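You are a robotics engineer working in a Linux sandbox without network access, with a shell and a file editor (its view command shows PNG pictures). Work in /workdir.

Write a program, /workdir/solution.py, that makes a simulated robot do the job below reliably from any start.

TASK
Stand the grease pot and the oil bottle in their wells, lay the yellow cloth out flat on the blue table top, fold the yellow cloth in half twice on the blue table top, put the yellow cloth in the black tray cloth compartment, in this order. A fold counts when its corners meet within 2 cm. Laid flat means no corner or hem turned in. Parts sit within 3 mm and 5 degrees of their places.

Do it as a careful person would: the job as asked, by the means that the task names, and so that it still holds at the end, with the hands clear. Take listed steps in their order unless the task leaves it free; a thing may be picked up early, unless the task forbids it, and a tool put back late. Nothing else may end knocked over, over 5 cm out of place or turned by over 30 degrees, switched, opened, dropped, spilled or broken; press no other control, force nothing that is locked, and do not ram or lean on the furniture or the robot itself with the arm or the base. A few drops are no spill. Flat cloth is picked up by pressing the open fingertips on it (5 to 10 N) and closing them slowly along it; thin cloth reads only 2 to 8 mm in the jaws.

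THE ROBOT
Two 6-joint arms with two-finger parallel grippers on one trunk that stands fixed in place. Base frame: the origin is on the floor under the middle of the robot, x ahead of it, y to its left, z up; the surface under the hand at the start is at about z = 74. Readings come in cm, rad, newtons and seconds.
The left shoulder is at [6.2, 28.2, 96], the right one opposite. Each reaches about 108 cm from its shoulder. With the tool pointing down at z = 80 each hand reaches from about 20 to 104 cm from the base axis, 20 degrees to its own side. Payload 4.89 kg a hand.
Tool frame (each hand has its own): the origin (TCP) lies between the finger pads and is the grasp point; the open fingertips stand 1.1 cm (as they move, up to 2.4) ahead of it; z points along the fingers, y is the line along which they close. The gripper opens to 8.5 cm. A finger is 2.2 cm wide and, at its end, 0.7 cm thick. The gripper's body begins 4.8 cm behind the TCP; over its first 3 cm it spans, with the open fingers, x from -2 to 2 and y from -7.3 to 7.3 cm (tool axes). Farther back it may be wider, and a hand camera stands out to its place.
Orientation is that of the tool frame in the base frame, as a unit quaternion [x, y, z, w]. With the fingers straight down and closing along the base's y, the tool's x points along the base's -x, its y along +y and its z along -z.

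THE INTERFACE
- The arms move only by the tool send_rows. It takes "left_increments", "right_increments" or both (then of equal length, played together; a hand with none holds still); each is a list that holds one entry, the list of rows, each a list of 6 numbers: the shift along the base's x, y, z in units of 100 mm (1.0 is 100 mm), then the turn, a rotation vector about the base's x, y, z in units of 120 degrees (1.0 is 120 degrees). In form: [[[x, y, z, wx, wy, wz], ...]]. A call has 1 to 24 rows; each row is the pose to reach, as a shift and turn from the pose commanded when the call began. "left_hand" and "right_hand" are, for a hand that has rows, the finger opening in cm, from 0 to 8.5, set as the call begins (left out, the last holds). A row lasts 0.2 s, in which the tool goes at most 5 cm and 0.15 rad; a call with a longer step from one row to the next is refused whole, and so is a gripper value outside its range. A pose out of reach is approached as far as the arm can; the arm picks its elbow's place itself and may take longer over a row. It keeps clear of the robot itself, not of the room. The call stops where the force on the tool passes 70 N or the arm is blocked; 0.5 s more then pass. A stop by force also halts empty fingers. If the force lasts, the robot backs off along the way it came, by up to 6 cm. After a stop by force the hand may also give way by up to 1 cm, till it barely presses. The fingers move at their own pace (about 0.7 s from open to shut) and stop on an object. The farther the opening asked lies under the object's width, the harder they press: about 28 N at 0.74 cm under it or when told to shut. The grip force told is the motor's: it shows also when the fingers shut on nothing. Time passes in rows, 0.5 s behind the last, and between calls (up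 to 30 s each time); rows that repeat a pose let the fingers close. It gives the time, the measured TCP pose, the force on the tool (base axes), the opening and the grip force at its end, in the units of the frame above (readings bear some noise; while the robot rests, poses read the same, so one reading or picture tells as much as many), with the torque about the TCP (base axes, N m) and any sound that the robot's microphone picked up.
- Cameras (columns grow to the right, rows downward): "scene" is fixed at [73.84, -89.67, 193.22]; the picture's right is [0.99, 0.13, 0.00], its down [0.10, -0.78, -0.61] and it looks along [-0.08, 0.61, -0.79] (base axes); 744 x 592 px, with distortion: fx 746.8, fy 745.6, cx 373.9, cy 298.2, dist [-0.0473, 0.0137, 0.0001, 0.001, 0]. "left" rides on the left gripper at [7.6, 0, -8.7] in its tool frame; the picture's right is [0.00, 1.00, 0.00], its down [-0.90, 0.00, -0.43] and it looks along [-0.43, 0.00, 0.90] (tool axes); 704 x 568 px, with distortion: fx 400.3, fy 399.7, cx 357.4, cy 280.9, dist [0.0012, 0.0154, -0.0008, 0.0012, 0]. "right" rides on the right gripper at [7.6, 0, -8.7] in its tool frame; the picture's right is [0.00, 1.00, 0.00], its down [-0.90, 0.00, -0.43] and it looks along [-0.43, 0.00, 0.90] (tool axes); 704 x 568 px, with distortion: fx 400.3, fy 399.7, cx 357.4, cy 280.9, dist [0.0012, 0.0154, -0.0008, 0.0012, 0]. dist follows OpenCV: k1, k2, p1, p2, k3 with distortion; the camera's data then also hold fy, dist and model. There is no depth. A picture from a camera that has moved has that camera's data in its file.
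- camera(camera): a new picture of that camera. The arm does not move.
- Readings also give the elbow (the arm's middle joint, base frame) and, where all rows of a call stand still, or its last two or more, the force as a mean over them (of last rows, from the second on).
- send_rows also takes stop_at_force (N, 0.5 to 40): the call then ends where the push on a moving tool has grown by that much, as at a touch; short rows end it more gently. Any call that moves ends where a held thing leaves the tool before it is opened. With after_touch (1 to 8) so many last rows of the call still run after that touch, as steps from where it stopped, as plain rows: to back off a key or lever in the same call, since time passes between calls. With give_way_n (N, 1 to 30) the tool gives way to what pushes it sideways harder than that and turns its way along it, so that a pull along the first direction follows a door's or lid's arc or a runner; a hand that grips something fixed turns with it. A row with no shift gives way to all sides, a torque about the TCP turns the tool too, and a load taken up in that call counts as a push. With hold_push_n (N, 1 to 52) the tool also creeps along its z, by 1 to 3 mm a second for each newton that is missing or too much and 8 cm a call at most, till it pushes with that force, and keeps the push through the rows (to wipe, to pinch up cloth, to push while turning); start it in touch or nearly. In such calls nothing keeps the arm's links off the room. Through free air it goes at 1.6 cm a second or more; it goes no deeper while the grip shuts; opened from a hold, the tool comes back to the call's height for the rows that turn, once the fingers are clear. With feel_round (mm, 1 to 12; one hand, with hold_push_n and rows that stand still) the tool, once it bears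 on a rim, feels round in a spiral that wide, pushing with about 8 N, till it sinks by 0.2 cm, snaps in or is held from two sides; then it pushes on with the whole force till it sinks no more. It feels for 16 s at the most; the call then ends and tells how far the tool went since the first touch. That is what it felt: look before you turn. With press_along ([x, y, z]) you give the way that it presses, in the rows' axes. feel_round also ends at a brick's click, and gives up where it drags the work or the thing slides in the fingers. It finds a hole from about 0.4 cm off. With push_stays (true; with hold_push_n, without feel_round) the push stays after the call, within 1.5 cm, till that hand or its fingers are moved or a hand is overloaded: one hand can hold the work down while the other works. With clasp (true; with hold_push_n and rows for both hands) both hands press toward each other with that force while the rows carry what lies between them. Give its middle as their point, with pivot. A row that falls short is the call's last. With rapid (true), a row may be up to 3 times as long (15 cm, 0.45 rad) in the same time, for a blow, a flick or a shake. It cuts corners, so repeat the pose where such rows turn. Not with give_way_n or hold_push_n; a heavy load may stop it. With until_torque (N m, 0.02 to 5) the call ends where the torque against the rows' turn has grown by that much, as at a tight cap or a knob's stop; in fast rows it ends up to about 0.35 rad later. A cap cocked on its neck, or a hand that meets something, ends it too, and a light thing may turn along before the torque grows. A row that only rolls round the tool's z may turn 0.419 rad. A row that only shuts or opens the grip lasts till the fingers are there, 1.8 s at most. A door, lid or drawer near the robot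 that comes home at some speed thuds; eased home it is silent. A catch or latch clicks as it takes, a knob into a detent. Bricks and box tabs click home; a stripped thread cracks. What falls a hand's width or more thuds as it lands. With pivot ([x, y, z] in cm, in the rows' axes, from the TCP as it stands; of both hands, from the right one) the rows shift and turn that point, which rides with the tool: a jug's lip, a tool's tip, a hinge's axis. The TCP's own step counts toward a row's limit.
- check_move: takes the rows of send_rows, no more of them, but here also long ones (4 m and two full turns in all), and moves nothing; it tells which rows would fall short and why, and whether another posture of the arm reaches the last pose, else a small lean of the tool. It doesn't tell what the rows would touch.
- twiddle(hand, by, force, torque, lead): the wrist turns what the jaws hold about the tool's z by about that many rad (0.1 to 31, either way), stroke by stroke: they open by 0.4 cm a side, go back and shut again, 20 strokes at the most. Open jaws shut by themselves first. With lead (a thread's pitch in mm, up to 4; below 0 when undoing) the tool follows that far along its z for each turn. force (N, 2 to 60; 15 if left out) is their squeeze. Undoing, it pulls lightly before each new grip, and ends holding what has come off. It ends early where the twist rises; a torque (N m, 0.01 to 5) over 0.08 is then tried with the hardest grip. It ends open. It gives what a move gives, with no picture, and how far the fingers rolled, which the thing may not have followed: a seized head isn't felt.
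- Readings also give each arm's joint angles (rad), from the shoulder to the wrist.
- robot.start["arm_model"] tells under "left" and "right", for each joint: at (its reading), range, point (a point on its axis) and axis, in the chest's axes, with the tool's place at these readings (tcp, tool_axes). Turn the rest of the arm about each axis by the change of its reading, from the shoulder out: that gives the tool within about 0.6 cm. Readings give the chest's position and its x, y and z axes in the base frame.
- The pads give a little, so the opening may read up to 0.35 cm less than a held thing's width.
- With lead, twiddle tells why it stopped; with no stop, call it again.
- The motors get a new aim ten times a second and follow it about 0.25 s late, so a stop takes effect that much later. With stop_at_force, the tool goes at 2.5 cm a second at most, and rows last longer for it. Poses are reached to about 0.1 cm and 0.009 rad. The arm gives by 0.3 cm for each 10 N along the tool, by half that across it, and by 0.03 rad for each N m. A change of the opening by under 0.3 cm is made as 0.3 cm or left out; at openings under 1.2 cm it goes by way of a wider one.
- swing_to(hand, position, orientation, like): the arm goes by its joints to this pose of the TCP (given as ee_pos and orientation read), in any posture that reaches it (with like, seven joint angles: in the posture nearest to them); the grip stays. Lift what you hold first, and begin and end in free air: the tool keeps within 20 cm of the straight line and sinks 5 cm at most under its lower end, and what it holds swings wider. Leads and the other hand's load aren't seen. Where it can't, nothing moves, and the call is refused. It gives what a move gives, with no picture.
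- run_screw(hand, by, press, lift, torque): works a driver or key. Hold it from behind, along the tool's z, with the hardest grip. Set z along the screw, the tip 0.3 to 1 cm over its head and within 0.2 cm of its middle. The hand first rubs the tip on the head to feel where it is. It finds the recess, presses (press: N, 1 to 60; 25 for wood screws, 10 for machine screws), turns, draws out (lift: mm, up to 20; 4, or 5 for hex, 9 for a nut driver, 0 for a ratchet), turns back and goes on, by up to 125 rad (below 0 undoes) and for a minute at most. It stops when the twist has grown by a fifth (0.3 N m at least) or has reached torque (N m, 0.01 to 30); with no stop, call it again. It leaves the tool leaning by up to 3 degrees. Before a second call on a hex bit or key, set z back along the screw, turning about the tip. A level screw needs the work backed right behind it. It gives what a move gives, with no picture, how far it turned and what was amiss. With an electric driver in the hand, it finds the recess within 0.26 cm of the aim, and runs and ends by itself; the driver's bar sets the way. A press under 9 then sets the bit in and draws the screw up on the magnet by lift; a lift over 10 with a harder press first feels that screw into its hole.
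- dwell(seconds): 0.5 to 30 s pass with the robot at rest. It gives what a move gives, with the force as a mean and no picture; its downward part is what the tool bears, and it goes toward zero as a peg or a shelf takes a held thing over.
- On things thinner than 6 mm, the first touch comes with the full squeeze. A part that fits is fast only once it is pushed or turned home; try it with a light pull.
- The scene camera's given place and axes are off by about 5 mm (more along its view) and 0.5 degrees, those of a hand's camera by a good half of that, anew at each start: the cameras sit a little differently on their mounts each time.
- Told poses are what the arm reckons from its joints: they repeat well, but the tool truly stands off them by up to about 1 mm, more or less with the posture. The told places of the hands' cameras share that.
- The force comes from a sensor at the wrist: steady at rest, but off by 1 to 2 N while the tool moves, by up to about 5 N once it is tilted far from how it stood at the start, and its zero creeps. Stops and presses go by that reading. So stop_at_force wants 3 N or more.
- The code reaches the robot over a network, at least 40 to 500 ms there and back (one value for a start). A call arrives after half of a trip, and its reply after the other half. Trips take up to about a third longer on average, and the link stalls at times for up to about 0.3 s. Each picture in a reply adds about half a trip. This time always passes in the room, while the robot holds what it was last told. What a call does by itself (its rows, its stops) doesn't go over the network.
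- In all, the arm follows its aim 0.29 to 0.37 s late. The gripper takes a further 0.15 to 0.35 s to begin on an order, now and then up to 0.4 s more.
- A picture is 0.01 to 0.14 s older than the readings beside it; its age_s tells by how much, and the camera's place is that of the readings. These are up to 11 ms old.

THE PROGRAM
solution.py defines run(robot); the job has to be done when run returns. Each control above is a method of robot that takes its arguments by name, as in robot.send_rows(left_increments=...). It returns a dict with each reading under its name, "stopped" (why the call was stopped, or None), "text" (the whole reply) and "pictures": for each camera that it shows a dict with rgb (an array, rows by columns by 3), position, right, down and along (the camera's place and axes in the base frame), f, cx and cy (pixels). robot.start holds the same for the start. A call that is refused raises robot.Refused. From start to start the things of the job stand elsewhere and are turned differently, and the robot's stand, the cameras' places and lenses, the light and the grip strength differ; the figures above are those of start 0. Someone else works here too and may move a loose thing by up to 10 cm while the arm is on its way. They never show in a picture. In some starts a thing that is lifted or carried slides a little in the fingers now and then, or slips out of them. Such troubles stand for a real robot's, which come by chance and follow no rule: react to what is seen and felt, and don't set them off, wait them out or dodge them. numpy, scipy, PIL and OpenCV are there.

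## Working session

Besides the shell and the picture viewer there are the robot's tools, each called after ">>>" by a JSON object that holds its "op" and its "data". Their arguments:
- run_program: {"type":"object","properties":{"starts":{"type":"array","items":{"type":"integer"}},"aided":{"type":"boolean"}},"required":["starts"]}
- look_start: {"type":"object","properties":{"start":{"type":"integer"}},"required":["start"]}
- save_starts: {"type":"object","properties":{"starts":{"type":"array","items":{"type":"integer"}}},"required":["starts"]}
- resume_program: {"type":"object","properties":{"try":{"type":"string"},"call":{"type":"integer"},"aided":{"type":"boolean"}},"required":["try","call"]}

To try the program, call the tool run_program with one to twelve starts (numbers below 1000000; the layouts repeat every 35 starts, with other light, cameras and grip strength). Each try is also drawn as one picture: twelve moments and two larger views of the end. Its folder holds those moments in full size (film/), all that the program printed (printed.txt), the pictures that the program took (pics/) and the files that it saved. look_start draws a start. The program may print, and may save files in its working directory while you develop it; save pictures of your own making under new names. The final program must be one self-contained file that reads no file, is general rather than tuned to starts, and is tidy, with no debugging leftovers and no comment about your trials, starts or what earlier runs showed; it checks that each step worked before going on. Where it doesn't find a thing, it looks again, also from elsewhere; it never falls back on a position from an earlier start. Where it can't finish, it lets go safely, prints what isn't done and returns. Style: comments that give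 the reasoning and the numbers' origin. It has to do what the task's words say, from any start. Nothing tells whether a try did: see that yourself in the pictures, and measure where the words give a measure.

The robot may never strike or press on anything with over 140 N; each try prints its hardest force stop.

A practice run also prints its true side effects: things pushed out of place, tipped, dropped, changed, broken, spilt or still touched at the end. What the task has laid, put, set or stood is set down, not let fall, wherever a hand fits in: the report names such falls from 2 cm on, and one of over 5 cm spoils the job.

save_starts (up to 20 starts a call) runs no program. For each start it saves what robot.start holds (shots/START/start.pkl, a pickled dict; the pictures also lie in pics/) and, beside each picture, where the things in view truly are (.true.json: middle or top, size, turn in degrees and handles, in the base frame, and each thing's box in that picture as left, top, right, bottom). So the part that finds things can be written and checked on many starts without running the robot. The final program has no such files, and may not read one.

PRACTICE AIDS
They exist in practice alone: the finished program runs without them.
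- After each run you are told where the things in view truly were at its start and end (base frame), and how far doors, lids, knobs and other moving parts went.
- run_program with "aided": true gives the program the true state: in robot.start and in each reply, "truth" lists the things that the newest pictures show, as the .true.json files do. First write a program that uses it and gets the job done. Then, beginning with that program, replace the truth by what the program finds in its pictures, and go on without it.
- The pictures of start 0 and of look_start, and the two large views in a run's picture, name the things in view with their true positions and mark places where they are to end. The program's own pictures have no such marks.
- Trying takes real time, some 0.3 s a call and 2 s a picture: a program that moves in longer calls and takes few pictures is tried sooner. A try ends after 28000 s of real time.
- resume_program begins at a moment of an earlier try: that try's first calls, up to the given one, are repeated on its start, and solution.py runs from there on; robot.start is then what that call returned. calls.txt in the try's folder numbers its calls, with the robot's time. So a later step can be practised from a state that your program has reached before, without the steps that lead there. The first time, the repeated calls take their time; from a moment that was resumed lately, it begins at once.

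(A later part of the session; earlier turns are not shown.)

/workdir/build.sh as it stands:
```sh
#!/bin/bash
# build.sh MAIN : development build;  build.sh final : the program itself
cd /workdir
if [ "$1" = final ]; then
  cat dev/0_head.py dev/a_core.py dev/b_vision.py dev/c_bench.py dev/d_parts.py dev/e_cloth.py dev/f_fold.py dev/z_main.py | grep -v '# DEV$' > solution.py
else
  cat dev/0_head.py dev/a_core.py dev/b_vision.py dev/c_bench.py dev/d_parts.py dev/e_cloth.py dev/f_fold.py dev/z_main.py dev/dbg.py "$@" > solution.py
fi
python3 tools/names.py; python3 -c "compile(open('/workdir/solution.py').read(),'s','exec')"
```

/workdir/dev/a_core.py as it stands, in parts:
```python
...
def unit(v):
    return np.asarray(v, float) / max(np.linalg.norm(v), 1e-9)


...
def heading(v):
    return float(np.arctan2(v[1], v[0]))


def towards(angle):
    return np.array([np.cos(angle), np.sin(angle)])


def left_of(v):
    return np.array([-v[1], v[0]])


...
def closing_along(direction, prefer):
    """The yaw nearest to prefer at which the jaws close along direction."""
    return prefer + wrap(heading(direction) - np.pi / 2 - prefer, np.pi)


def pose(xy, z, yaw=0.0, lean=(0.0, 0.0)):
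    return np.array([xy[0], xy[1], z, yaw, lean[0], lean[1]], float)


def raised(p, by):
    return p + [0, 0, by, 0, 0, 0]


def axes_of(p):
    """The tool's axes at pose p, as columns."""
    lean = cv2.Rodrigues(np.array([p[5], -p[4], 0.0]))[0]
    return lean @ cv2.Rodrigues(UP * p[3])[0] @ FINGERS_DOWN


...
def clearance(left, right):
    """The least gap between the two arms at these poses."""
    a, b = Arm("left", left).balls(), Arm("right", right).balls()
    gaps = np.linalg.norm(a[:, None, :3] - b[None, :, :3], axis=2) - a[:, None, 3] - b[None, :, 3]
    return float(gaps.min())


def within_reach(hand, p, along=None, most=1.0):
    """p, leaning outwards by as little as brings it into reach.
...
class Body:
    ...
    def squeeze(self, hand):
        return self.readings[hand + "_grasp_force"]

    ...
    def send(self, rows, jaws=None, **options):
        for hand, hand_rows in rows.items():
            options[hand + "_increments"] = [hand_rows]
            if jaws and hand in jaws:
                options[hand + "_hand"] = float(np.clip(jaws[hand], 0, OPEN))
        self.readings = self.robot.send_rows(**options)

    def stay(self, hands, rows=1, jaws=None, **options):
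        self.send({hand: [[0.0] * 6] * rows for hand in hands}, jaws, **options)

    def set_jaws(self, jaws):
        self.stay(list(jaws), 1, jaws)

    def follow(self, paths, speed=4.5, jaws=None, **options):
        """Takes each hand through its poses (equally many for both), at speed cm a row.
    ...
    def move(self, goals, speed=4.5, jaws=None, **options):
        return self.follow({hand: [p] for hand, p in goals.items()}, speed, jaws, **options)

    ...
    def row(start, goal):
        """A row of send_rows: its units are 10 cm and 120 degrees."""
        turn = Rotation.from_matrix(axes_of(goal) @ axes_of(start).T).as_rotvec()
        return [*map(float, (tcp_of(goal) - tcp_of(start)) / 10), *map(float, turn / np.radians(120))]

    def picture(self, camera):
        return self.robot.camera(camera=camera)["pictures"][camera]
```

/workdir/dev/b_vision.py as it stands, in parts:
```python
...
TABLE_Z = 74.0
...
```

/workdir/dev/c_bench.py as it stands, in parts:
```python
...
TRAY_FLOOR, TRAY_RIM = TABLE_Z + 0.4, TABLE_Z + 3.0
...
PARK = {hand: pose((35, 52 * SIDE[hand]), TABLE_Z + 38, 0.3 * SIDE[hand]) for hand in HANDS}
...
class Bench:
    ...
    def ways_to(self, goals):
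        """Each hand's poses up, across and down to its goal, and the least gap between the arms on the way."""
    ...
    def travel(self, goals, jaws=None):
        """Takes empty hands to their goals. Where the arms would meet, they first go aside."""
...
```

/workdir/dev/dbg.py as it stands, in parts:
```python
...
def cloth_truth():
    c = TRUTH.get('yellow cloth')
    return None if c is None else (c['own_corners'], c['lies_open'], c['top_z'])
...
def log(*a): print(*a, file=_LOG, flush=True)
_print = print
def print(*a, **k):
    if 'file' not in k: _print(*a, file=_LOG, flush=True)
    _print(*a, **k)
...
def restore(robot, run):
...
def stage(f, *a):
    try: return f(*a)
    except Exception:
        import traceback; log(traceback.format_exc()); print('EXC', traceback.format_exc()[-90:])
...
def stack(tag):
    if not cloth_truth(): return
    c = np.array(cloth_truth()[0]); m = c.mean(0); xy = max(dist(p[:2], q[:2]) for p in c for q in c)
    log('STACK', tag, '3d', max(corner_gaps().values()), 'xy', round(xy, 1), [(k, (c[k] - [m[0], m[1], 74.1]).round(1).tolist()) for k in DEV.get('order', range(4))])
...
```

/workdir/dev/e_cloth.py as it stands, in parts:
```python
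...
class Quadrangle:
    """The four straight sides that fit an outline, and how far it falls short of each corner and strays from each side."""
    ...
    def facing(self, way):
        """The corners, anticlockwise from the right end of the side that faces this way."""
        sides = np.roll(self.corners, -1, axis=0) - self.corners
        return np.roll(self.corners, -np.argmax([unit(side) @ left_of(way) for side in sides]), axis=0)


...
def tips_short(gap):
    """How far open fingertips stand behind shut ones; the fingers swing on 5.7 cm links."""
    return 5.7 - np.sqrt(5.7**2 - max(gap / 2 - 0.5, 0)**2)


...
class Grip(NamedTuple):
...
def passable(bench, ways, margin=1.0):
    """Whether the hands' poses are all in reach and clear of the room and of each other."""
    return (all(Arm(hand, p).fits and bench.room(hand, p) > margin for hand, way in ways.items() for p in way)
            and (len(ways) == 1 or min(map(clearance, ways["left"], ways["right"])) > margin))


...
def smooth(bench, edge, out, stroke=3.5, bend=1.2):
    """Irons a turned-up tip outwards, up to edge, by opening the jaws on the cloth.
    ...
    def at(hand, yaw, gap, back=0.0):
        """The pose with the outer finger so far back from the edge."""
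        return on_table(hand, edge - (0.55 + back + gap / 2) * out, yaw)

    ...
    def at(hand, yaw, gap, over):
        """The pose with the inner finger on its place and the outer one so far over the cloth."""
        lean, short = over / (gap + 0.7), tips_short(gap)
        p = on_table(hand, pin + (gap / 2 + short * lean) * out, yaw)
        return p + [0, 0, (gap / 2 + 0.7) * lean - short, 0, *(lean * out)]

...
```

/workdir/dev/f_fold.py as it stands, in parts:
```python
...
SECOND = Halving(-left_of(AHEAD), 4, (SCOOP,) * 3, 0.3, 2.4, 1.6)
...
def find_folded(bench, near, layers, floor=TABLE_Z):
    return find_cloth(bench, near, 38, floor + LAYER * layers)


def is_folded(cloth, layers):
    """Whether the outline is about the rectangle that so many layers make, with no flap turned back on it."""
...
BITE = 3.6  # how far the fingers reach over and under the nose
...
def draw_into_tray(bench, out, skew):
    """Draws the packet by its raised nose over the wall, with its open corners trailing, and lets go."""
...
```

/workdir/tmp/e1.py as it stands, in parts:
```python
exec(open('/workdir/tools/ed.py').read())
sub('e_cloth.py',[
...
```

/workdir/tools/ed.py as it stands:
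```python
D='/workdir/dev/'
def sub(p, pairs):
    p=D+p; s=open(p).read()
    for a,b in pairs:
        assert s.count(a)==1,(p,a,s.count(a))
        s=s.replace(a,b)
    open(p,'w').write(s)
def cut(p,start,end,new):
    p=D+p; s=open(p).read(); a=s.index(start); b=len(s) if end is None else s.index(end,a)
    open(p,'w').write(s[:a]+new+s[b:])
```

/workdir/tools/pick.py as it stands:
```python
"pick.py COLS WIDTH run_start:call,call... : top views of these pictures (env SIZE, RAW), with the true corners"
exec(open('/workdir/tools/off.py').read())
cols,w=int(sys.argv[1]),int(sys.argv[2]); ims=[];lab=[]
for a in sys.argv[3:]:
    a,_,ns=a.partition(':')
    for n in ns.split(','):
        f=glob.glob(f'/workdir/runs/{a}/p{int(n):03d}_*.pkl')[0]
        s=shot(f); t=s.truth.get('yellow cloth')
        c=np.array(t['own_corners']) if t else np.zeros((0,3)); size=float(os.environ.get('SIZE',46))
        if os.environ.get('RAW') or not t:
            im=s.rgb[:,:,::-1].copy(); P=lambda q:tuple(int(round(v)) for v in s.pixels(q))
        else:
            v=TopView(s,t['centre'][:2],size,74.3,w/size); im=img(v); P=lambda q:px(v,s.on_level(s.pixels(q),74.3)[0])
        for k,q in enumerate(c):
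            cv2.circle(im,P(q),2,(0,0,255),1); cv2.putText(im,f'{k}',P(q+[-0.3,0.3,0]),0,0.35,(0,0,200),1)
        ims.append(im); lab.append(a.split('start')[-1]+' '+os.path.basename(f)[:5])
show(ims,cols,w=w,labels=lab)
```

```bash
cd /workdir && grep -n "FLAT DONE" -A1 runs/068_start815/log.txt | head -3; sed -n '/#21[5-9] /,/#26[0-1] /p' runs/068_start815/log.txt | cut -c1-200 | head -70; sed -n '217,226p' runs/068_start815/calls.txt | cut -c1-120; cat dev/r16.py; sed -n '/^class Body/,$p' dev/a_core.py
```

```text
150:FLAT DONE
151-FOLD plan ['left', 'right'] 0.2 [[-1.59, 0.0, 0.0], [1.55, 0.0, 0.0]] [[0.2, -0.0], [0.2, -0.0]]
--
   #215 [ 1104] t=400.7 n=3 {'right': 2.5} {'hold_push_n': 6} r [46.35, -25.96, 74.36, -0.79, -0.0, -0.0] F[-2.2, -1.9, 8.8] g2.52/2.6 
   #216 [ 1114] t=402.1 n=3 {'right': 3.6} {'hold_push_n': 6} r [46.07, -26.25, 74.28, -0.79, -0.0, -0.0] F[0.8, 1.4, 3.5] g3.59/0.0 
   #217 [ 1120] t=403.5 n=3   r [46.03, -26.26, 79.12, -0.79, -0.0, -0.0] F[-0.3, 0.5, -0.8] g3.59/0.0 
   #218 [ 1123] t=406.0 n=8 {'right': 8.5}  r [48.95, -20.72, 100.83, 0.0, 0.0, 0.01] F[-0.2, 0.1, -0.5] g8.53/0.0 | l [34.99, 52.03, 111.98, 0.3, 0.0, 0.0] F[-0.1, 0.0, -0.3] g8.48/0.1 
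   #219 PIC right find_cloth-find_folded ([[43.9, -28.4, 74.2], [44.1, -28.4, 74.5], [43.2, -27.7, 74.9], [44.0, -28.2, 74.1]], 0.25, 75.5)
RIDGE smoothed4 0 0
STACK smoothed4 3d 1.2 xy 1.1 [(0, [0.1, -0.2, 0.1]), (1, [0.3, -0.2, 0.4]), (2, [-0.6, 0.5, 0.8]), (3, [0.2, -0.0, 0.0])]
FOLDED? 4 [-0.   0.2  0.2  0.2] [0.7 0.1 0.1 0.2] [0.2 0.2 0.1 0.1] ridges 0 0
   #220 [ 1128] t=408.8 n=7 {'right': 8.5}  r [45.74, -26.29, 82.88, 0.77, 0.0, -0.01] F[0.1, 0.7, -0.2] g8.53/0.0 | l [34.98, 51.92, 111.97, 0.31, 0.0, -0.0] F[-0.2, -0.1, -0.8] g8.48/0.1 
   #221 PIC right corners_apart-settle_fold ([[43.9, -28.4, 74.2], [44.1, -28.4, 74.5], [43.2, -27.7, 74.9], [44.0, -28.2, 74.1]], 0.25, 75.5)
APART 4 0 [0.5 0.2] [-0.4 -0.3] true [0.7 0.9] dz 0.8 3d 1.2 n4
   #222 [ 1133] t=411.9 n=10 {'left': 8.5}  l [35.5, 20.79, 92.94, -0.0, 0.0, 0.0] F[-0.1, -0.6, -0.3] g8.48/0.1 | r [34.95, -51.9, 111.99, -0.3, 0.0, 0.01] F[0.4, 0.6, -0.7] g8.53/0.0 
   #223 PIC left find_tray-in_well ([[43.9, -28.4, 74.2], [44.1, -28.4, 74.5], [43.2, -27.7, 74.9], [44.0, -28.2, 74.1]], 0.25, 75.5)
INWELL grease pot [ 0.09 -0.1 ] [27.09 18.77] [27.1, 18.8, 77.1]
   #224 [ 1136] t=413.3 n=1 {'left': 8.5}  l [35.42, 20.78, 92.8, -0.0, 0.0, -0.0] F[-0.1, -0.3, -0.4] g8.48/0.1 | r [35.03, -52.05, 112.0, -0.31, 0.0, -0.0] F[0.5, 0.9, -0.4] g8.53/0.0 
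   #225 PIC left find_tray-in_well ([[43.9, -28.4, 74.2], [44.1, -28.4, 74.5], [43.2, -27.7, 74.9], [44.0, -28.2, 74.1]], 0.25, 75.5)
INWELL oil bottle [-0.   -0.03] [27.1  12.99] [27.0, 13.0, 78.6]
   #226 [ 1140] t=416.5 n=9 {'right': 8.5}  r [48.97, -20.76, 100.85, -0.0, -0.01, 0.0] F[-0.3, 0.3, -0.3] g8.53/0.1 | l [35.0, 52.02, 112.03, 0.31, -0.0, -0.0] F[0.5, -0.1, -0.5] g8.48/0.1 
   #227 PIC right find_cloth-find_folded ([[43.9, -28.4, 74.2], [44.1, -28.4, 74.5], [43.2, -27.7, 74.9], [44.0, -28.2, 74.1]], 0.25, 75.5)
FOLDED? 4 [-0.   0.2  0.2  0.3] [0.7 0.1 0.1 0.3] [0.2 0.2 0.1 0.1] ridges 0 0
   #228 [ 1145] t=421.3 n=17 {'right': 5.0, 'left': 3.0}  r [51.44, -19.0, 84.01, 1.56, 0.0, 0.3] F[0.3, -0.8, -0.2] g5.04/0.1 | l [51.44, -10.52, 83.57, -0.01, -0.01, -0.85] F[-1.6, -3.3, -1.9] g3.0/
   #229 PIC right lies_as_seen-<genexpr>-hover ([[43.9, -28.4, 74.2], [44.1, -28.4, 74.5], [43.2, -27.7, 74.9], [44.0, -28.2, 74.1]], 0.25, 75.5)
   #230 PIC left lies_as_seen-<genexpr>-hover ([[43.9, -28.4, 74.2], [44.1, -28.4, 74.5], [43.2, -27.7, 74.9], [44.0, -28.2, 74.1]], 0.25, 75.5)
   #231 [ 1151] t=423.1 n=2   r [51.39, -18.9, 76.66, 1.57, 0.0, 0.3] F[0.5, -1.2, 0.6] g5.04/0.1 
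   #232 [ 1155] t=425.3 n=9  {'stop_at_force': 4} r [51.48, -18.94, 74.31, 1.56, 0.0, 0.29] F[-0.4, -1.0, 2.4] g5.04/0.6 stopped in row 8 (right hand): the force on the tool changed by as much as was 
   #233 [ 1160] t=426.5 n=2  {'hold_push_n': 4, 'push_stays': True} r [51.47, -18.95, 74.31, 1.56, 0.0, 0.3] F[-0.2, -0.8, 2.9] g5.04/0.3 
   #234 [ 1164] t=427.8 n=2   l [51.52, -12.45, 76.59, -0.01, -0.01, -0.85] F[-1.4, -2.7, -2.1] g3.0/0.0 
   #235 [ 1170] t=429.5 n=5  {'stop_at_force': 3} l [51.5, -12.43, 75.55, -0.01, -0.01, -0.85] F[-0.9, -3.7, -1.3] g2.96/0.1 stopped in row 5 (left hand): the force on the tool changed by as much as w
   #236 [ 1189] t=434.7 n=22   l [51.18, -15.81, 75.6, -0.0, -0.01, -0.85] F[-0.5, -3.2, -2.0] g3.0/0.0 
   #237 [ 1210] t=439.9 n=22   l [51.43, -18.05, 75.64, -0.01, -0.0, -0.85] F[-0.9, -2.9, -2.4] g3.0/0.4 
   #238 PIC left take_by_nose-put_away-see_to_cloth ([[43.9, -28.4, 74.2], [44.1, -28.4, 74.5], [43.2, -27.7, 74.9], [44.0, -28.2, 74.1]], 0.22, 76.8)
   #239 [ 1219] t=441.6 n=1 {'left': 1.5}  l [51.42, -18.02, 75.61, -0.01, -0.0, -0.85] F[-0.7, -2.1, -2.3] g1.55/1.6 
   #240 [ 1246] t=447.5 n=1 {'left': 0}  l [51.44, -18.01, 75.61, -0.01, -0.0, -0.85] F[-0.5, -1.0, -2.1] g0.8/7.9 
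WEDGED 0.85 0 0.8 7.9
   #241 [ 1257] t=449.1 n=1 {'left': 3.0}  l [51.44, -18.13, 75.62, -0.01, -0.0, -0.85] F[-1.0, -2.9, -1.8] g3.0/0.0 
   #242 [ 1271] t=453.8 n=19   l [50.94, -14.39, 75.57, -0.0, -0.01, -0.85] F[-0.8, -2.6, -1.0] g3.0/0.0 
   #243 [ 1284] t=458.2 n=18   l [51.71, -16.1, 75.63, -0.0, -0.01, -0.85] F[-1.5, -3.4, -2.2] g3.0/0.1 
   #244 [ 1296] t=462.7 n=18   l [51.41, -18.15, 75.64, -0.02, -0.01, -0.85] F[-0.7, -3.6, -2.2] g3.0/0.4 
   #245 PIC left take_by_nose-put_away-see_to_cloth ([[43.9, -28.4, 74.2], [44.1, -28.4, 74.5], [43.2, -27.7, 74.9], [44.0, -28.2, 74.1]], 0.22, 76.9)
   #246 [ 1306] t=464.4 n=1 {'left': 1.5}  l [51.42, -18.1, 75.61, -0.02, -0.01, -0.85] F[-0.4, -2.4, -1.8] g1.51/1.2 
   #247 [ 1350] t=470.2 n=1 {'left': 0}  l [51.43, -18.0, 75.61, -0.02, -0.01, -0.85] F[-0.3, -1.2, -2.1] g0.8/9.3 
WEDGED 0.85 0 0.8 9.3
   #248 [ 1379] t=474.7 n=18   r [35.04, -51.97, 111.88, -0.3, 0.0, 0.0] F[0.3, 0.6, -0.5] g5.04/0.0 
DRAW room [1.3, 2.9, 1.5, 1.5, 1.5, 1.1]
   #249 [ 1408] t=480.1 n=23   l [42.45, 0.41, 79.04, -0.0, 0.0, -0.86] F[-1.6, -3.5, -2.8] g0.71/6.8 
   #250 [ 1441] t=485.6 n=23   l [41.48, 21.1, 75.85, 0.0, -0.01, -0.7] F[-0.6, -3.2, -1.2] g0.67/6.0 
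   #251 [ 1451] t=487.0 n=1 {'left': 2.5}  l [41.48, 21.04, 76.01, 0.0, -0.01, -0.69] F[-1.2, -6.5, 2.5] g2.39/0.1 
   #252 [ 1463] t=490.5 n=13   l [41.47, 26.44, 86.01, 0.0, -0.01, -0.7] F[-0.5, -3.0, -1.7] g2.48/0.1 
   #253 [ 1466] t=492.5 n=6 {'left': 8.5}  l [35.51, 20.84, 92.82, 0.01, -0.0, 0.0] F[0.1, -1.3, -0.3] g8.48/0.0 | r [34.93, -51.96, 111.99, -0.3, 0.0, -0.0] F[0.3, 0.4, -0.8] g5.04/0.1 
   #254 PIC left find_tray-put_away ([[34.1, 9.8, 74.6], [34.4, 9.9, 74.9], [33.4, 11.0, 75.3], [34.3, 9.7, 74.5]], 0.22, 78.1)
   #255 [ 1470] t=494.6 n=3 {'left': 8.5}  l [32.81, 20.77, 104.88, -0.0, 0.01, -0.01] F[0.8, -0.5, -0.5] g8.48/0.0 | r [35.05, -52.05, 111.98, -0.3, 0.0, -0.0] F[0.0, 0.2, -0.5] g5.04/0.1 
   #256 PIC left find_tray-put_away ([[34.1, 9.8, 74.6], [34.4, 9.9, 74.9], [33.4, 11.0, 75.3], [34.3, 9.7, 74.5]], 0.22, 78.1)
   #257 [ 1474] t=496.2 n=2 {'left': 8.5}  l [39.17, 17.32, 100.83, -0.0, -0.01, 0.01] F[0.7, -0.1, 0.0] g8.48/0.0 | r [34.97, -51.95, 111.99, -0.3, -0.01, -0.0] F[0.3, 0.0, -0.5] g5.04/0.0 
   #258 PIC left find_cloth-find_folded ([[34.1, 9.8, 74.6], [34.4, 9.9, 74.9], [33.4, 11.0, 75.3], [34.3, 9.7, 74.5]], 0.22, 78.1)
IN TRAY [-8.3 -7.9] [8.1 6.4]
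STACK end 3d 1.8 xy 1.6 [(0, [0.1, -0.3, 0.5]), (1, [0.4, -0.2, 0.8]), (2, [-0.6, 0.9, 1.2]), (3, [0.2, -0.4, 0.4])]
FOLDED? 4 [-1.8 -1.7 -0.2  0.8] [0.7 0.7 0.3 1.5] [0.2 0.1 0.5 0.4] ridges 31 0
Attempt 1 at the cloth has failed: the cloth does not come to lie folded in its compartment.
   #259 [ 1478] t=498.0 n=1 {'left': 9.98, 'right': 6.54}  l [39.16, 17.32, 100.79, -0.0, -0.01, 0.0] F[0.4, -0.1, 0.0] g8.48/0.0 | r [34.99, -51.94, 111.99, -0.3, -0.01, -0.0] F[0.3, 0.2, -0.5] g6.51
   #260 [ 1482] t=500.7 n=9   l [34.99, 51.96, 112.01, 0.31, 0.0, -0.0] F[0.0, -0.2, 0.2] g8.48/0.1 | r [35.0, -52.03, 112.06, -0.3, 0.0, 0.0] F[0.0, 0.3, -0.4] g6.51/0.0 
217 403.5 s send_rows
218 406.0 s send_rows
219 406.1 s camera
220 408.8 s send_rows
221 408.9 s camera
222 411.9 s send_rows
223 412.1 s camera
224 413.3 s send_rows
225 413.5 s camera
226 416.5 s send_rows
def run(robot):
    body = Body(robot); hand = 'left'
    def go():
        body.readings = robot.dwell(seconds=0.5); p = body.at(hand)
        body.stay([hand], 2, hold_push_n=8, feel_round=5, press_along=[0, 0, -1])
        print('moved', (body.at(hand) - p).round(2), body.force(hand), body.readings['stopped'], body.gap(hand))
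        print([l for l in body.readings['text'].split('\n') if not l.startswith(('time_s', 'left_', 'right_', 'chest', 'truth'))])
        body.set_jaws({hand: body.gap(hand) + 1}); body.move({hand: raised(body.at(hand), 15)}); body.picture(hand)
    stage(go)
class Body:
    """The robot's controls, in terms of poses."""

    def __init__(self, robot):
        self.robot = robot
        self.readings = robot.start

    def at(self, hand):
        tool = Rotation.from_quat(self.readings[hand + "_orientation"]).as_matrix()
        fingers = tool[:, 2]
        lean = unit(fingers[:2]) * np.arccos(np.clip(-fingers[2], -1, 1))
        upright = cv2.Rodrigues(np.array([-lean[1], lean[0], 0.0]))[0] @ tool
        tip = np.array(self.readings[hand + "_ee_pos"]) + TIP * fingers
        p = pose(tip, tip[2], heading(-upright[:, 0]), lean)
        bearing = Arm(hand, p).bearing
        p[3] = bearing + wrap(p[3] - bearing)  # the side on which the last joint stands
        return p

    def gap(self, hand):
        return self.readings[hand + "_finger_gap"]

    def squeeze(self, hand):
        return self.readings[hand + "_grasp_force"]

    def force(self, hand):
        return np.array(self.readings[hand + "_contact_force"])

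    def send(self, rows, jaws=None, **options):
        for hand, hand_rows in rows.items():
            options[hand + "_increments"] = [hand_rows]
            if jaws and hand in jaws:
                options[hand + "_hand"] = float(np.clip(jaws[hand], 0, OPEN))
        self.readings = self.robot.send_rows(**options)

    def stay(self, hands, rows=1, jaws=None, **options):
        self.send({hand: [[0.0] * 6] * rows for hand in hands}, jaws, **options)

    def set_jaws(self, jaws):
        self.stay(list(jaws), 1, jaws)

    def follow(self, paths, speed=4.5, jaws=None, **options):
        """Takes each hand through its poses (equally many for both), at speed cm a row.

        Tells whether the hands arrived without a stop.
        """
        paths = {hand: np.array([self.at(hand), *poses]) for hand, poses in paths.items()}
        costs = []
        for path in paths.values():
            steps = np.diff(path, axis=0)
            turns = np.linalg.norm(steps[:, 3:], axis=1)
            shifts = np.linalg.norm(steps[:, :3], axis=1) + TIP * np.linalg.norm(steps[:, 4:], axis=1)
            costs.append(np.maximum(shifts / speed, turns / ROW_TURN))
        marks = np.r_[0, np.cumsum(np.max(costs, axis=0) + 1e-6)]
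        count = int(np.ceil(marks[-1]))
        samples = np.linspace(0, marks[-1], count + 1)[1:]
        for part in np.array_split(samples, int(np.ceil(count / 24))):
            rows, goals = {}, {}
            for hand, path in paths.items():
                now = self.at(hand)
                poses = np.column_stack([np.interp(part, marks, column) for column in path.T])
                rows[hand] = [self.row(now, p) for p in poses]
                goals[hand] = poses[-1]
            self.send(rows, jaws, **options)
            short = any(dist(self.at(hand)[:3], goal[:3]) > 1.0 or abs(self.at(hand)[3] - goal[3]) > 0.1
                        for hand, goal in goals.items())
            if self.readings["stopped"] or short:
                return False
        return True

    def carry(self, paths, speed):
        """As follow, but goes on after a stop: a call also ends where a hand loses its hold."""
        if not self.follow(paths, speed):
            misses = sum(np.linalg.norm(np.array(path)[:, :3] - self.at(hand)[:3], axis=1) for hand, path in paths.items())
            rest = min(np.argmin(misses) + 1, len(misses) - 1)
            self.follow({hand: path[rest:] for hand, path in paths.items()}, speed)

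    def move(self, goals, speed=4.5, jaws=None, **options):
        return self.follow({hand: [p] for hand, p in goals.items()}, speed, jaws, **options)

    @staticmethod
    def row(start, goal):
        """A row of send_rows: its units are 10 cm and 120 degrees."""
        turn = Rotation.from_matrix(axes_of(goal) @ axes_of(start).T).as_rotvec()
        return [*map(float, (tcp_of(goal) - tcp_of(start)) / 10), *map(float, turn / np.radians(120))]

    def picture(self, camera):
        return self.robot.camera(camera=camera)["pictures"][camera]
```

```bash
cd /workdir && ls runs/068_start8{15,22,27,23}/p*take_by_nose-put*.pkl | xargs -n1 basename | cut -c1-10 | tr '\n' ' '; RAW=1 python3 tools/pick.py 3 520 068_start815:227,238,258 068_start822:310 068_start827:432,453
```

```text
p238_left_ p245_left_ p541_left_ p548_left_ p310_left_ p346_left_ p353_left_ p432_left_ p439_left_ 
```

View /workdir/tmp/m.jpg

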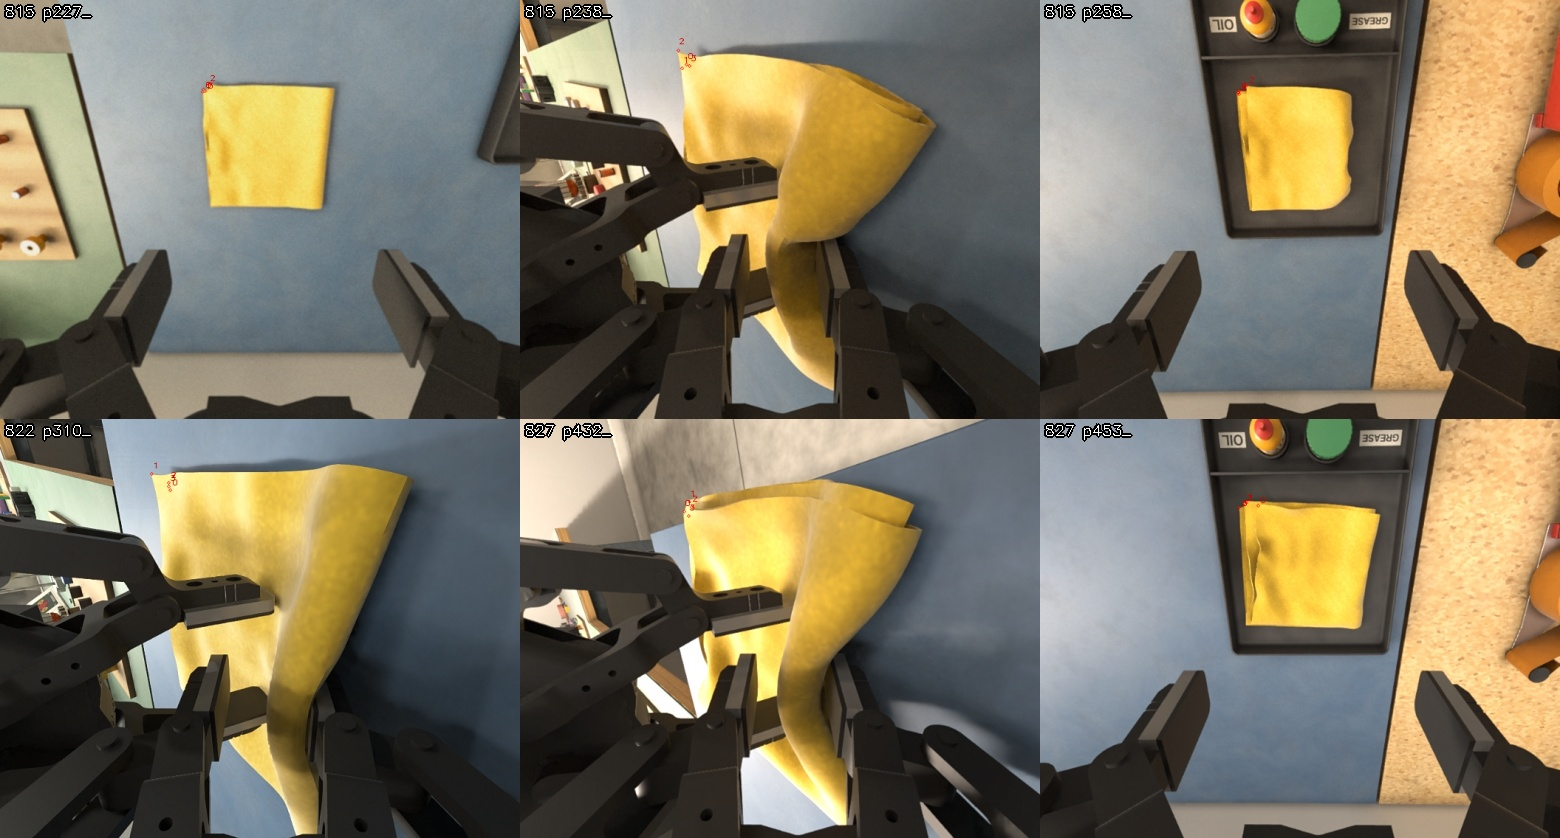

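```bash
cd /workdir && grep -il "tunnel\|arch" dev/*.py dev/*.txt; cat > dev/r17.py <<'E'
def peek(bench, tag):
    bench.body.picture('scene', 'peek-' + tag); stack(tag)

def take2(bench, cloth, V):
    body, gap, pin_gap = bench.body, 3.0, V.get('pin_gap', 5.0)
    quad = Quadrangle(cloth)
    corners = quad.facing(bench.tray.axes[1])
    out = -left_of(unit(corners[1] - corners[0]))
    offsets = cloth.outline - quad.middle
    nose = quad.middle + out * np.max(offsets[np.abs(offsets @ left_of(out)) < 1.5] @ out)
    bite = V.get('bite', BITE)
    def wedge(inside, z=TABLE_Z, aside=0.0):
        reach, short, back = gap / 2 + 0.7, tips_short(gap), towards(heading(out) + skew)
        return pose(nose + aside * left_of(out) - inside * out - (reach * np.cos(lean) + short * np.sin(lean)) * back,
                    z + reach * np.sin(lean) - short * np.cos(lean), closing_along(back, 0), -lean * back)
    arch = V.get('arch', 0)
    for lean, skew in ((0.85, 0), (0.85, -0.1), (0.85, -0.2), (0.8, -0.2), (0.75, -0.3), (0.7, -0.4)):
        pin = within_reach("right", pose(nose - V.get('pin', 6) * out - arch / 2 * left_of(out) * V.get('side', 1), TABLE_Z, closing_along(left_of(out), heading(out)), (1.15 - lean) * out))
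        if passable(bench, {"left": [wedge(-2), wedge(bite)], "right": [pin, pin]}, 0.4):
            break
    print('clear', lean, skew, clearance(wedge(bite), pin))
    bench.travel({"right": raised(pin, 10), "left": wedge(-4, TABLE_Z + 8)}, {"right": pin_gap, "left": gap})
    body.move({"right": raised(pin, 3 - tips_short(pin_gap))})
    body.move({"right": raised(pin, -1.5)}, speed=0.5, stop_at_force=4)
    body.stay(["right"], 2, hold_push_n=V.get('push', 4), push_stays=not arch)
    if arch:
        body.send({"right": [[*map(float, arch / 2 * left_of(out) * V.get('side', 1) / 10), 0, 0, 0, 0]] * 3}, {"right": pin_gap - arch}, hold_push_n=V.get('push', 4))
        body.stay(["right"], 2, hold_push_n=4, push_stays=True)
    body.move({"left": wedge(-2, TABLE_Z + 1)})
    body.move({"left": wedge(-2, TABLE_Z - 1)}, speed=0.5, stop_at_force=3)
    z = body.at("left")[2] - wedge(-2, 0)[2] + 0.05
    body.picture('left', 'arch'); stack('arch')
    if V.get('saw', 1):
        body.follow({"left": [wedge(-2, z)] + [wedge(inside, z, V.get('amp', 0.9) * (-1)**k * (0 < k < 12)) for k, inside in enumerate(np.linspace(-0.7, bite, 13))]}, speed=0.5)
    else:
        body.follow({"left": [wedge(-2, z), wedge(bite, z)]}, speed=0.5)
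    if V.get('back'): body.move({'left': wedge(bite - V['back'], z)}, speed=0.5)
    body.picture('left', 'in'); stack('in')
    if V.get('unarch'):
        body.send({"right": [[*map(float, -arch / 2 * left_of(out) * V.get('side', 1) / 10), 0, 0, 0, 0]] * 3}, {"right": pin_gap}, hold_push_n=V.get('push', 4))
    if V.get('unpin'): body.move({'right': raised(body.at('right'), 2)}, speed=1)
    if V.get('fixed'):
        t = axes_of(body.at('left'))[:, 1]; t = t * np.sign(-t[2])
        for g0, g1 in ((3, 2), (2, 1.3), (1.3, 0)):
            now = body.at('left'); body.send({'left': [body.row(now, now + np.r_[t * (g0 - max(g1, 0.4)) / 2 * V['fixed'], 0, 0, 0])] * 2}, {'left': g1})
    else:
        body.set_jaws({"left": 1.5}); body.set_jaws({"left": 0})
    print('WEDGED', body.gap('left'), body.squeeze('left'))
    body.follow(bench.ways_to({"right": PARK["right"]})[0])
    body.picture('left', 'shut'); stack('shut')
    return out, skew

def run(robot):
    def go():
        bench = restore(robot, SRC); body = bench.body
        import ast, re
        line = [l for l in open(f'/workdir/runs/{SRC}/log.txt') if l.startswith('STACK')][0]
        DEV['order'] = [k for k, _ in ast.literal_eval(line[line.index('[('):])]
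        cloth = find_folded(bench, np.array(NEAR), 4); stack('before')
        hold = take2(bench, cloth, V)
        draw_into_tray(bench, *hold)
        cloth = find_folded(bench, bench.tray.origin, 4, TRAY_FLOOR + 0.3); stack('end'); is_folded(cloth, 4)
        for turn in V.get('bends', ()):
            corners = Quadrangle(cloth).facing(SECOND.way); out, along = unit(corners[0] - corners[3]), unit(corners[1] - corners[0])
            smooth(bench, corners[0] + 1.3 * along, out, 0, turn)
            cloth = find_folded(bench, bench.tray.origin, 4, TRAY_FLOOR + 0.3); stack('bent')
        for l in open('log.txt').read().split('\n'):
            if l.startswith(('STACK', 'FOLDED', 'SMOOTH')): _print(re.sub(r'\(\d, |\)|STACK |\.0\b', '', l).replace(', ', ','))
    stage(go)
E
cat > tools/v.sh <<'E'
#!/bin/bash
# v.sh SRC NEAR V
cd /workdir; printf "SRC='$1'\nNEAR=$2\nV=dict($3)\n" > tmp/v.py; ./build.sh tmp/v.py ${4:-dev/r17.py}
E
chmod +x tools/v.sh; tools/v.sh 068_start815 "(51.5,-21)" "arch=2.0,pin_gap=7.0,pin=5.5,push=6,saw=0,bends=(1.1,1.1)"
```

```text
undefined []
unused ['START', '_picture', 'peek']
```

>>> {"op": "resume_program", "data": {"try": "068_start815", "call": 226, "aided": true}}

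```text
start 815: the program ran to its end; ended at 489 s after 40 calls; force stops 0; side effects: none; picture: runs/069_start815/film.png
truly, at the start (base frame, cm): grease pot middle [66.4, -3.7, 76.7], turned 57.0 degrees; oil bottle middle [73.3, 15.4, 78.2], turned -170.0 degrees; yellow cloth middle [47.8, -12.5, 76.0], its own corners [[57.4, -13.3, 74.1], [47.0, -11.2, 74.1], [47.1, -6.6, 75.3], [45.8, -24.9, 74.1]], 25% lying open; blue table top top [54.8, -6.3, 74.0], turned 90.0 degrees; black tray middle [38.8, 17.2, 75.5], turned -90.0 degrees; thumb nut middle [64.0, -53.5, 76.3], turned -90.0 degrees; copper choke middle [56.5, -53.5, 75.8], turned -90.0 degrees
truly, at the end (base frame, cm): grease pot middle [27.1, 18.8, 77.1], turned 52.0 degrees; oil bottle middle [27.0, 13.0, 78.6], turned -168.0 degrees; yellow cloth middle [40.9, 17.4, 75.3], its own corners [[33.5, 10.3, 74.5], [33.7, 10.5, 74.9], [32.1, 11.7, 74.8], [36.4, 9.2, 74.6]], 23% lying open; blue table top top [54.8, -6.3, 74.0], turned 90.0 degrees; black tray cloth compartment top [41.4, 17.0, 74.4], turned 90.0 degrees; black tray middle [38.2, 17.0, 75.5], turned -90.0 degrees; copper choke middle [49.5, -53.5, 75.8], turned -90.0 degrees; brush clip middle [49.5, -59.7, 75.5], turned -90.0 degrees; red tape gun middle [40.2, 49.4, 76.9], turned 10.0 degrees; motor bearing middle [49.5, -66.0, 75.3], turned -90.0 degrees; copper choke middle [56.5, -53.5, 75.8], turned -90.0 degrees; motor brush middle [56.5, -59.7, 75.7], turned -90.0 degrees
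clear 0.85 0 0.4439631168206919
WEDGED 0.48 27.9
before 3d 1.2 xy 1.1 [[0.1,-0.2,0.1],[0.3,-0.2,0.4],[-0.6,0.5,0.8],[0.2,-0,0]]
arch 3d 1.4 xy 1.3 [[0.1,-0.2,0.1],[0.3,-0.2,0.4],[-0.7,0.6,0.8],[0.2,-0.1,0]]
in 3d 1.3 xy 1.3 [[0.1,-0.3,0.1],[0.3,-0.3,0.4],[-0.7,0.5,0.8],[0.2,-0.1,0]]
shut 3d 1.4 xy 1.4 [[0.2,-0.3,0.1],[0.3,-0.3,0.3],[-0.8,0.5,0.6],[0.3,-0.1,0]]
end 3d 4.7 xy 4.7 [[-0.2,-0.3,0.4],[-0.4,0.2,0.7],[-1.8,1.2,0.7],[2.3,-1.1,0.5]]
FOLDED? 4 [-1.3 -0.9  0.4  1.3] [0.8 1.7 0.  0.4] [0.9 0.6 0.3 0.4] ridges 79 0
SMOOTH 4
bent 3d 4.8 xy 4.8 [[-0.4,-0.1,0.4],[-0.3,0.1,0.8],[-1.8,1.2,0.7],[2.4,-1.1,0.5]]
SMOOTH 4
bent 3d 5 xy 5 [[-0.4,-0.1,0.4],[-0.2,0.1,0.8],[-1.8,1.3,0.7],[2.5,-1.2,0.5]]
```

```bash
cd /workdir && cat > tools/last.sh <<'E'
#!/bin/bash
cd /workdir; d=$(ls -d runs/* | tail -1); RAW=1 python3 tools/pick.py ${2:-3} ${3:-480} $(basename $d):$(ls $d/p*.pkl | xargs -n1 basename | cut -c2-4 | sed -n "${1:-2,7}p" | tr '\n' ',' | sed 's/,$//')
E
chmod +x tools/last.sh; tools/last.sh 2,7
```

```text
(no output)
```

View /workdir/tmp/m.jpg

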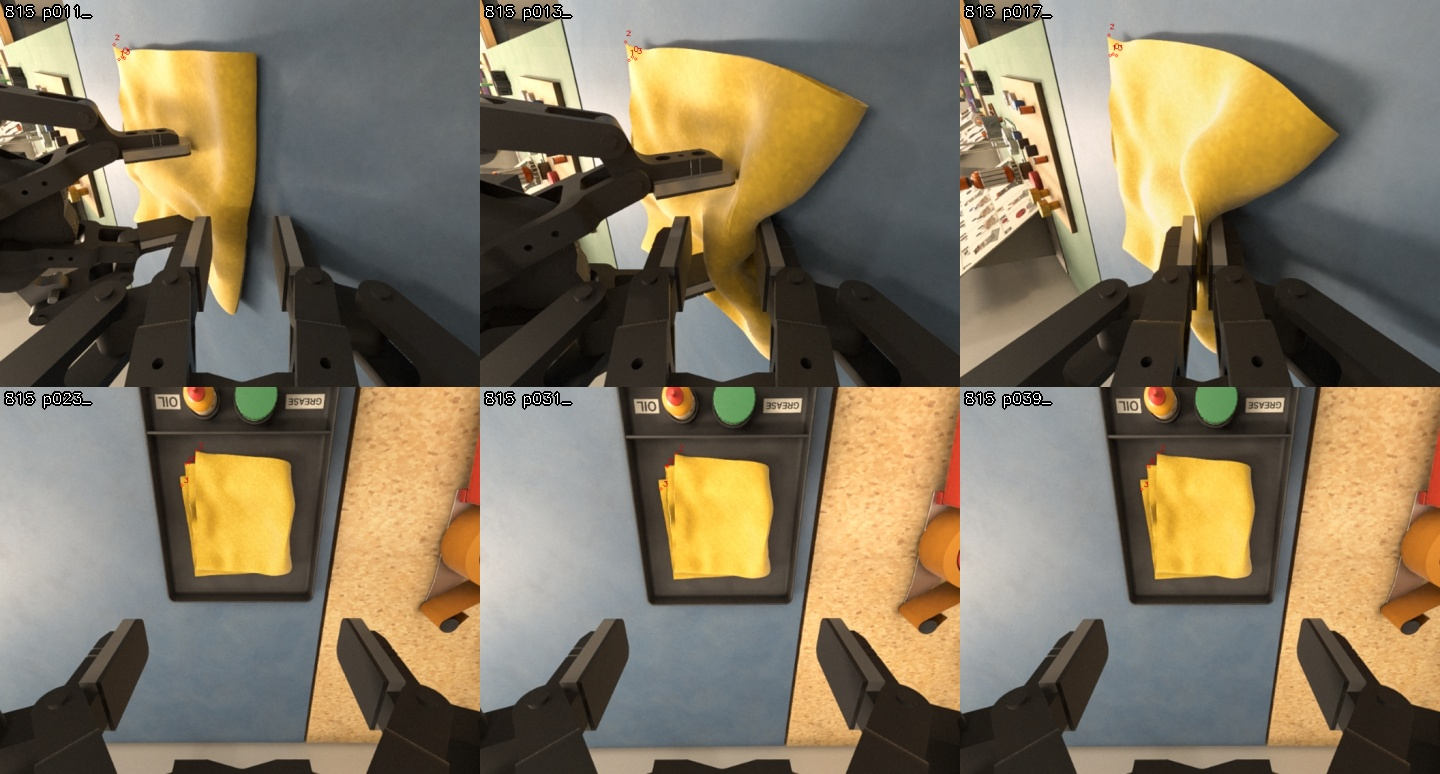

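```bash
cd /workdir && python3 - <<'E'
exec(open('tools/ed.py').read())
sub('r17.py',[('''    def wedge(inside, z=TABLE_Z, aside=0.0):
''','''    def wedge(inside, z=TABLE_Z, aside=0.0, steep=0.0):
        lean = lean_ - steep
'''),
('''    for lean, skew in ((0.85, 0),''','''    for lean_, skew in ((0.85, 0),'''),
('''(1.15 - lean) * out))''','''(V.get('sum', 1.15) - lean_) * out))'''),
('''    print('clear', lean, skew, clearance(wedge(bite), pin))''','''    steep = V.get('steep', 0)
    ins = np.linspace(-0.7, bite, 13); steeps = np.interp(ins, V.get('tip', (0.3, 1.6)), (steep, 0))
    print('clear', lean_, skew, [round(clearance(wedge(i, steep=s), pin), 1) for i, s in zip(ins, steeps)][::3])'''),
('''    body.picture('left', 'arch'); stack('arch')
''','''    z0 = z
    if steep:
        body.follow({"left": [wedge(-2, z + 0.3), wedge(-2, z + 0.4, steep=steep)]})
        body.move({"left": wedge(-2, TABLE_Z - 1, steep=steep)}, speed=0.5, stop_at_force=3)
        z0 = body.at("left")[2] - wedge(-2, 0, steep=steep)[2] + 0.05
        print('z', z, z0)
'''),
('''[wedge(-2, z)] + [wedge(inside, z, V.get('amp', 0.9) * (-1)**k * (0 < k < 12)) for k, inside in enumerate(np.linspace(-0.7, bite, 13))]''',
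'''[wedge(-2, z0, steep=steep)] + [wedge(inside, z + (z0 - z) * s / max(steep, 1e-6), V.get('amp', 0.9) * (-1)**k * (V.get('first', 0) < k < 12), s) for k, (inside, s) in enumerate(zip(ins, steeps))]'''),
('''    body.picture('left', 'shut'); stack('shut')
''','''    body.picture('left', 'shut')
'''),
("body.picture('left', 'in'); stack('in')","body.picture('left', 'in')")])
E
tools/v.sh 068_start815 "(51.5,-21)" "steep=0.5,sum=1.35"
```

```text
undefined []
unused ['START', '_picture', 'peek']
```

>>> {"op": "resume_program", "data": {"try": "068_start815", "call": 226, "aided": true}}

```text
start 815: the program ran to its end; ended at 471 s after 24 calls; force stops 0; side effects: none; picture: runs/070_start815/film.png
truly, at the start (base frame, cm): grease pot middle [66.4, -3.7, 76.7], turned 57.0 degrees; oil bottle middle [73.3, 15.4, 78.2], turned -170.0 degrees; yellow cloth middle [47.8, -12.5, 76.0], its own corners [[57.4, -13.3, 74.1], [47.0, -11.2, 74.1], [47.1, -6.6, 75.3], [45.8, -24.9, 74.1]], 25% lying open; blue table top top [54.8, -6.3, 74.0], turned 90.0 degrees; black tray middle [38.8, 17.2, 75.5], turned -90.0 degrees; thumb nut middle [64.0, -53.5, 76.3], turned -90.0 degrees; copper choke middle [56.5, -53.5, 75.8], turned -90.0 degrees
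truly, at the end (base frame, cm): grease pot middle [27.1, 18.8, 77.1], turned 52.0 degrees; oil bottle middle [27.0, 13.0, 78.6], turned -168.0 degrees; yellow cloth middle [41.5, 17.6, 74.8], its own corners [[34.6, 9.6, 74.6], [34.6, 9.8, 75.0], [33.8, 10.7, 75.3], [34.8, 9.5, 74.5]], 25% lying open; blue table top top [54.8, -6.3, 74.0], turned 90.0 degrees; black tray cloth compartment top [41.4, 17.0, 74.4], turned 90.0 degrees; black tray middle [38.1, 17.0, 75.5], turned -90.0 degrees; copper choke middle [49.5, -53.5, 75.8], turned -90.0 degrees; brush clip middle [49.5, -59.7, 75.5], turned -90.0 degrees; red tape gun middle [40.2, 49.4, 76.9], turned 10.0 degrees; motor bearing middle [49.5, -66.0, 75.3], turned -90.0 degrees; copper choke middle [56.5, -53.5, 75.8], turned -90.0 degrees; motor brush middle [56.5, -59.7, 75.7], turned -90.0 degrees
truly, parts that move: brown carton right wall turns from 90 (shut) to 0 (open) degrees: 2 at the start, 2 to 2 on the way, 2 at the end; brown carton back wall turns from 90 (shut) to 0 (open) degrees: 178 at the start, 178 to 178 on the way, 178 at the end; brown carton right top flap turns from 90 (shut) to 0 (open) degrees: -0 at the start, -0 to -0 on the way, -0 at the end
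clear 0.85 0 [2.0, 1.2, 4.6, 4.2, 3.1]
z 74.00420208747282 74.03056762839029
WEDGED 0.88 26.5
before 3d 1.2 xy 1.1 [[0.1,-0.2,0.1],[0.3,-0.2,0.4],[-0.6,0.5,0.8],[0.2,-0,0]]
end 3d 1.8 xy 1.6 [[0.1,-0.3,0.5],[0.1,-0.1,0.9],[-0.7,0.8,1.2],[0.3,-0.4,0.4]]
FOLDED? 4 [0.1 0.4 0.5 0.8] [0.3 1.  0.1 0.3] [0.1 0.1 0.1 0.2] ridges 30 0
```

```bash
cd /workdir && tools/last.sh 2,4
```

```text
(no output)
```

View /workdir/tmp/m.jpg

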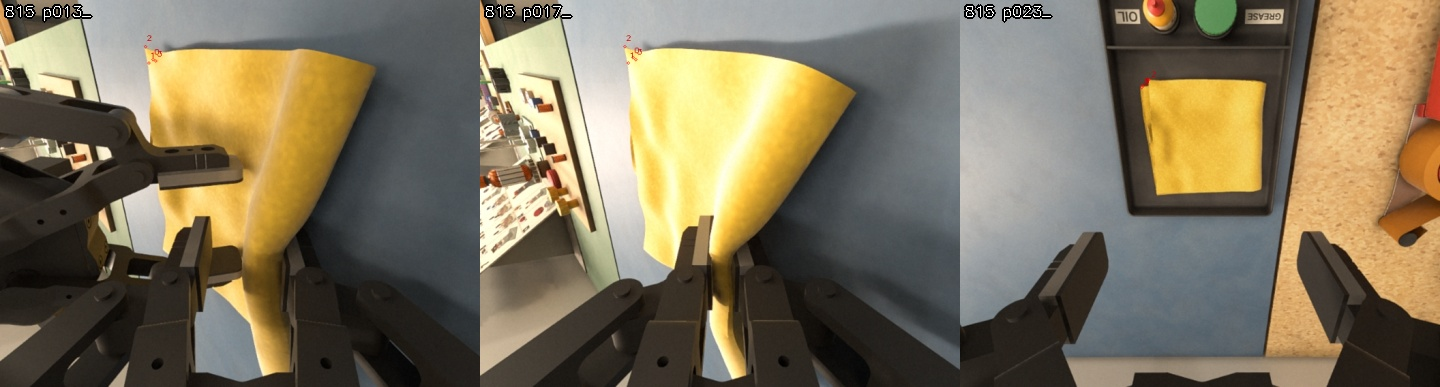

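```bash
cd /workdir && python3 - <<'E'
exec(open('tools/ed.py').read())
sub('r17.py',[('''            smooth(bench, corners[0] + 1.3 * along, out, 0, turn)''','''            top = np.array(cloth_truth()[0][DEV['order'][2]][:2])
            smooth(bench, corners[0] + 1.5 * along + (((top - corners[0]) @ out) - 0.2) * out, out, 0, turn)''')])
E
tools/v.sh 068_start815 "(51.5,-21)" "steep=0.5,sum=1.35,bite=4.2,back=1.2,fixed=1,bends=(1.1,)"
```

```text
undefined []
unused ['START', '_picture', 'peek']
```

>>> {"op": "resume_program", "data": {"try": "068_start815", "call": 226, "aided": true}}

```text
start 815: the program ran to its end; ended at 486 s after 34 calls; force stops 0; side effects: none; picture: runs/071_start815/film.png
truly, at the start (base frame, cm): grease pot middle [66.4, -3.7, 76.7], turned 57.0 degrees; oil bottle middle [73.3, 15.4, 78.2], turned -170.0 degrees; yellow cloth middle [47.8, -12.5, 76.0], its own corners [[57.4, -13.3, 74.1], [47.0, -11.2, 74.1], [47.1, -6.6, 75.3], [45.8, -24.9, 74.1]], 25% lying open; blue table top top [54.8, -6.3, 74.0], turned 90.0 degrees; black tray middle [38.8, 17.2, 75.5], turned -90.0 degrees; thumb nut middle [64.0, -53.5, 76.3], turned -90.0 degrees; copper choke middle [56.5, -53.5, 75.8], turned -90.0 degrees
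truly, at the end (base frame, cm): grease pot middle [27.1, 18.8, 77.1], turned 52.0 degrees; oil bottle middle [27.0, 13.0, 78.6], turned -168.0 degrees; yellow cloth middle [41.6, 17.2, 74.8], its own corners [[34.5, 9.3, 74.6], [34.7, 9.3, 74.9], [33.8, 10.4, 75.1], [34.6, 9.3, 74.5]], 26% lying open; blue table top top [54.8, -6.3, 74.0], turned 90.0 degrees; black tray cloth compartment top [41.4, 17.0, 74.4], turned 90.0 degrees; black tray middle [38.1, 17.0, 75.5], turned -90.0 degrees; copper choke middle [49.5, -53.5, 75.8], turned -90.0 degrees; brush clip middle [49.5, -59.7, 75.5], turned -90.0 degrees; red tape gun middle [40.2, 49.4, 76.9], turned 10.0 degrees; motor bearing middle [49.5, -66.0, 75.3], turned -90.0 degrees; copper choke middle [56.5, -53.5, 75.8], turned -90.0 degrees; motor brush middle [56.5, -59.7, 75.7], turned -90.0 degrees
truly, parts that move: brown carton right wall turns from 90 (shut) to 0 (open) degrees: 2 at the start, 2 to 2 on the way, 2 at the end; brown carton back wall turns from 90 (shut) to 0 (open) degrees: 178 at the start, 178 to 178 on the way, 178 at the end; brown carton right top flap turns from 90 (shut) to 0 (open) degrees: -0 at the start, -0 to -0 on the way, -0 at the end
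clear 0.85 0 [2.0, 1.7, 4.9, 3.7, 2.5]
z 74.03755722468848 74.01890394755986
WEDGED 0.4 27.6
before 3d 1.2 xy 1.1 [[0.1,-0.2,0.1],[0.3,-0.2,0.4],[-0.6,0.5,0.8],[0.2,-0,0]]
end 3d 1.4 xy 1.1 [[0,-0.2,0.5],[0.2,-0.2,0.8],[-0.6,0.5,1.3],[0.2,-0.2,0.4]]
FOLDED? 4 [0.3 0.4 0.4 0.5] [0.2 0.7 0.1 0.3] [0.1 0.2 0.2 0.1] ridges 0 0
SMOOTH 4
bent 3d 1.5 xy 1.4 [[0.1,-0.3,0.5],[0.3,-0.3,0.8],[-0.6,0.8,1],[0.2,-0.3,0.4]]
```

```bash
cd /workdir && tools/last.sh 2,5 4 400
```

```text
(no output)
```

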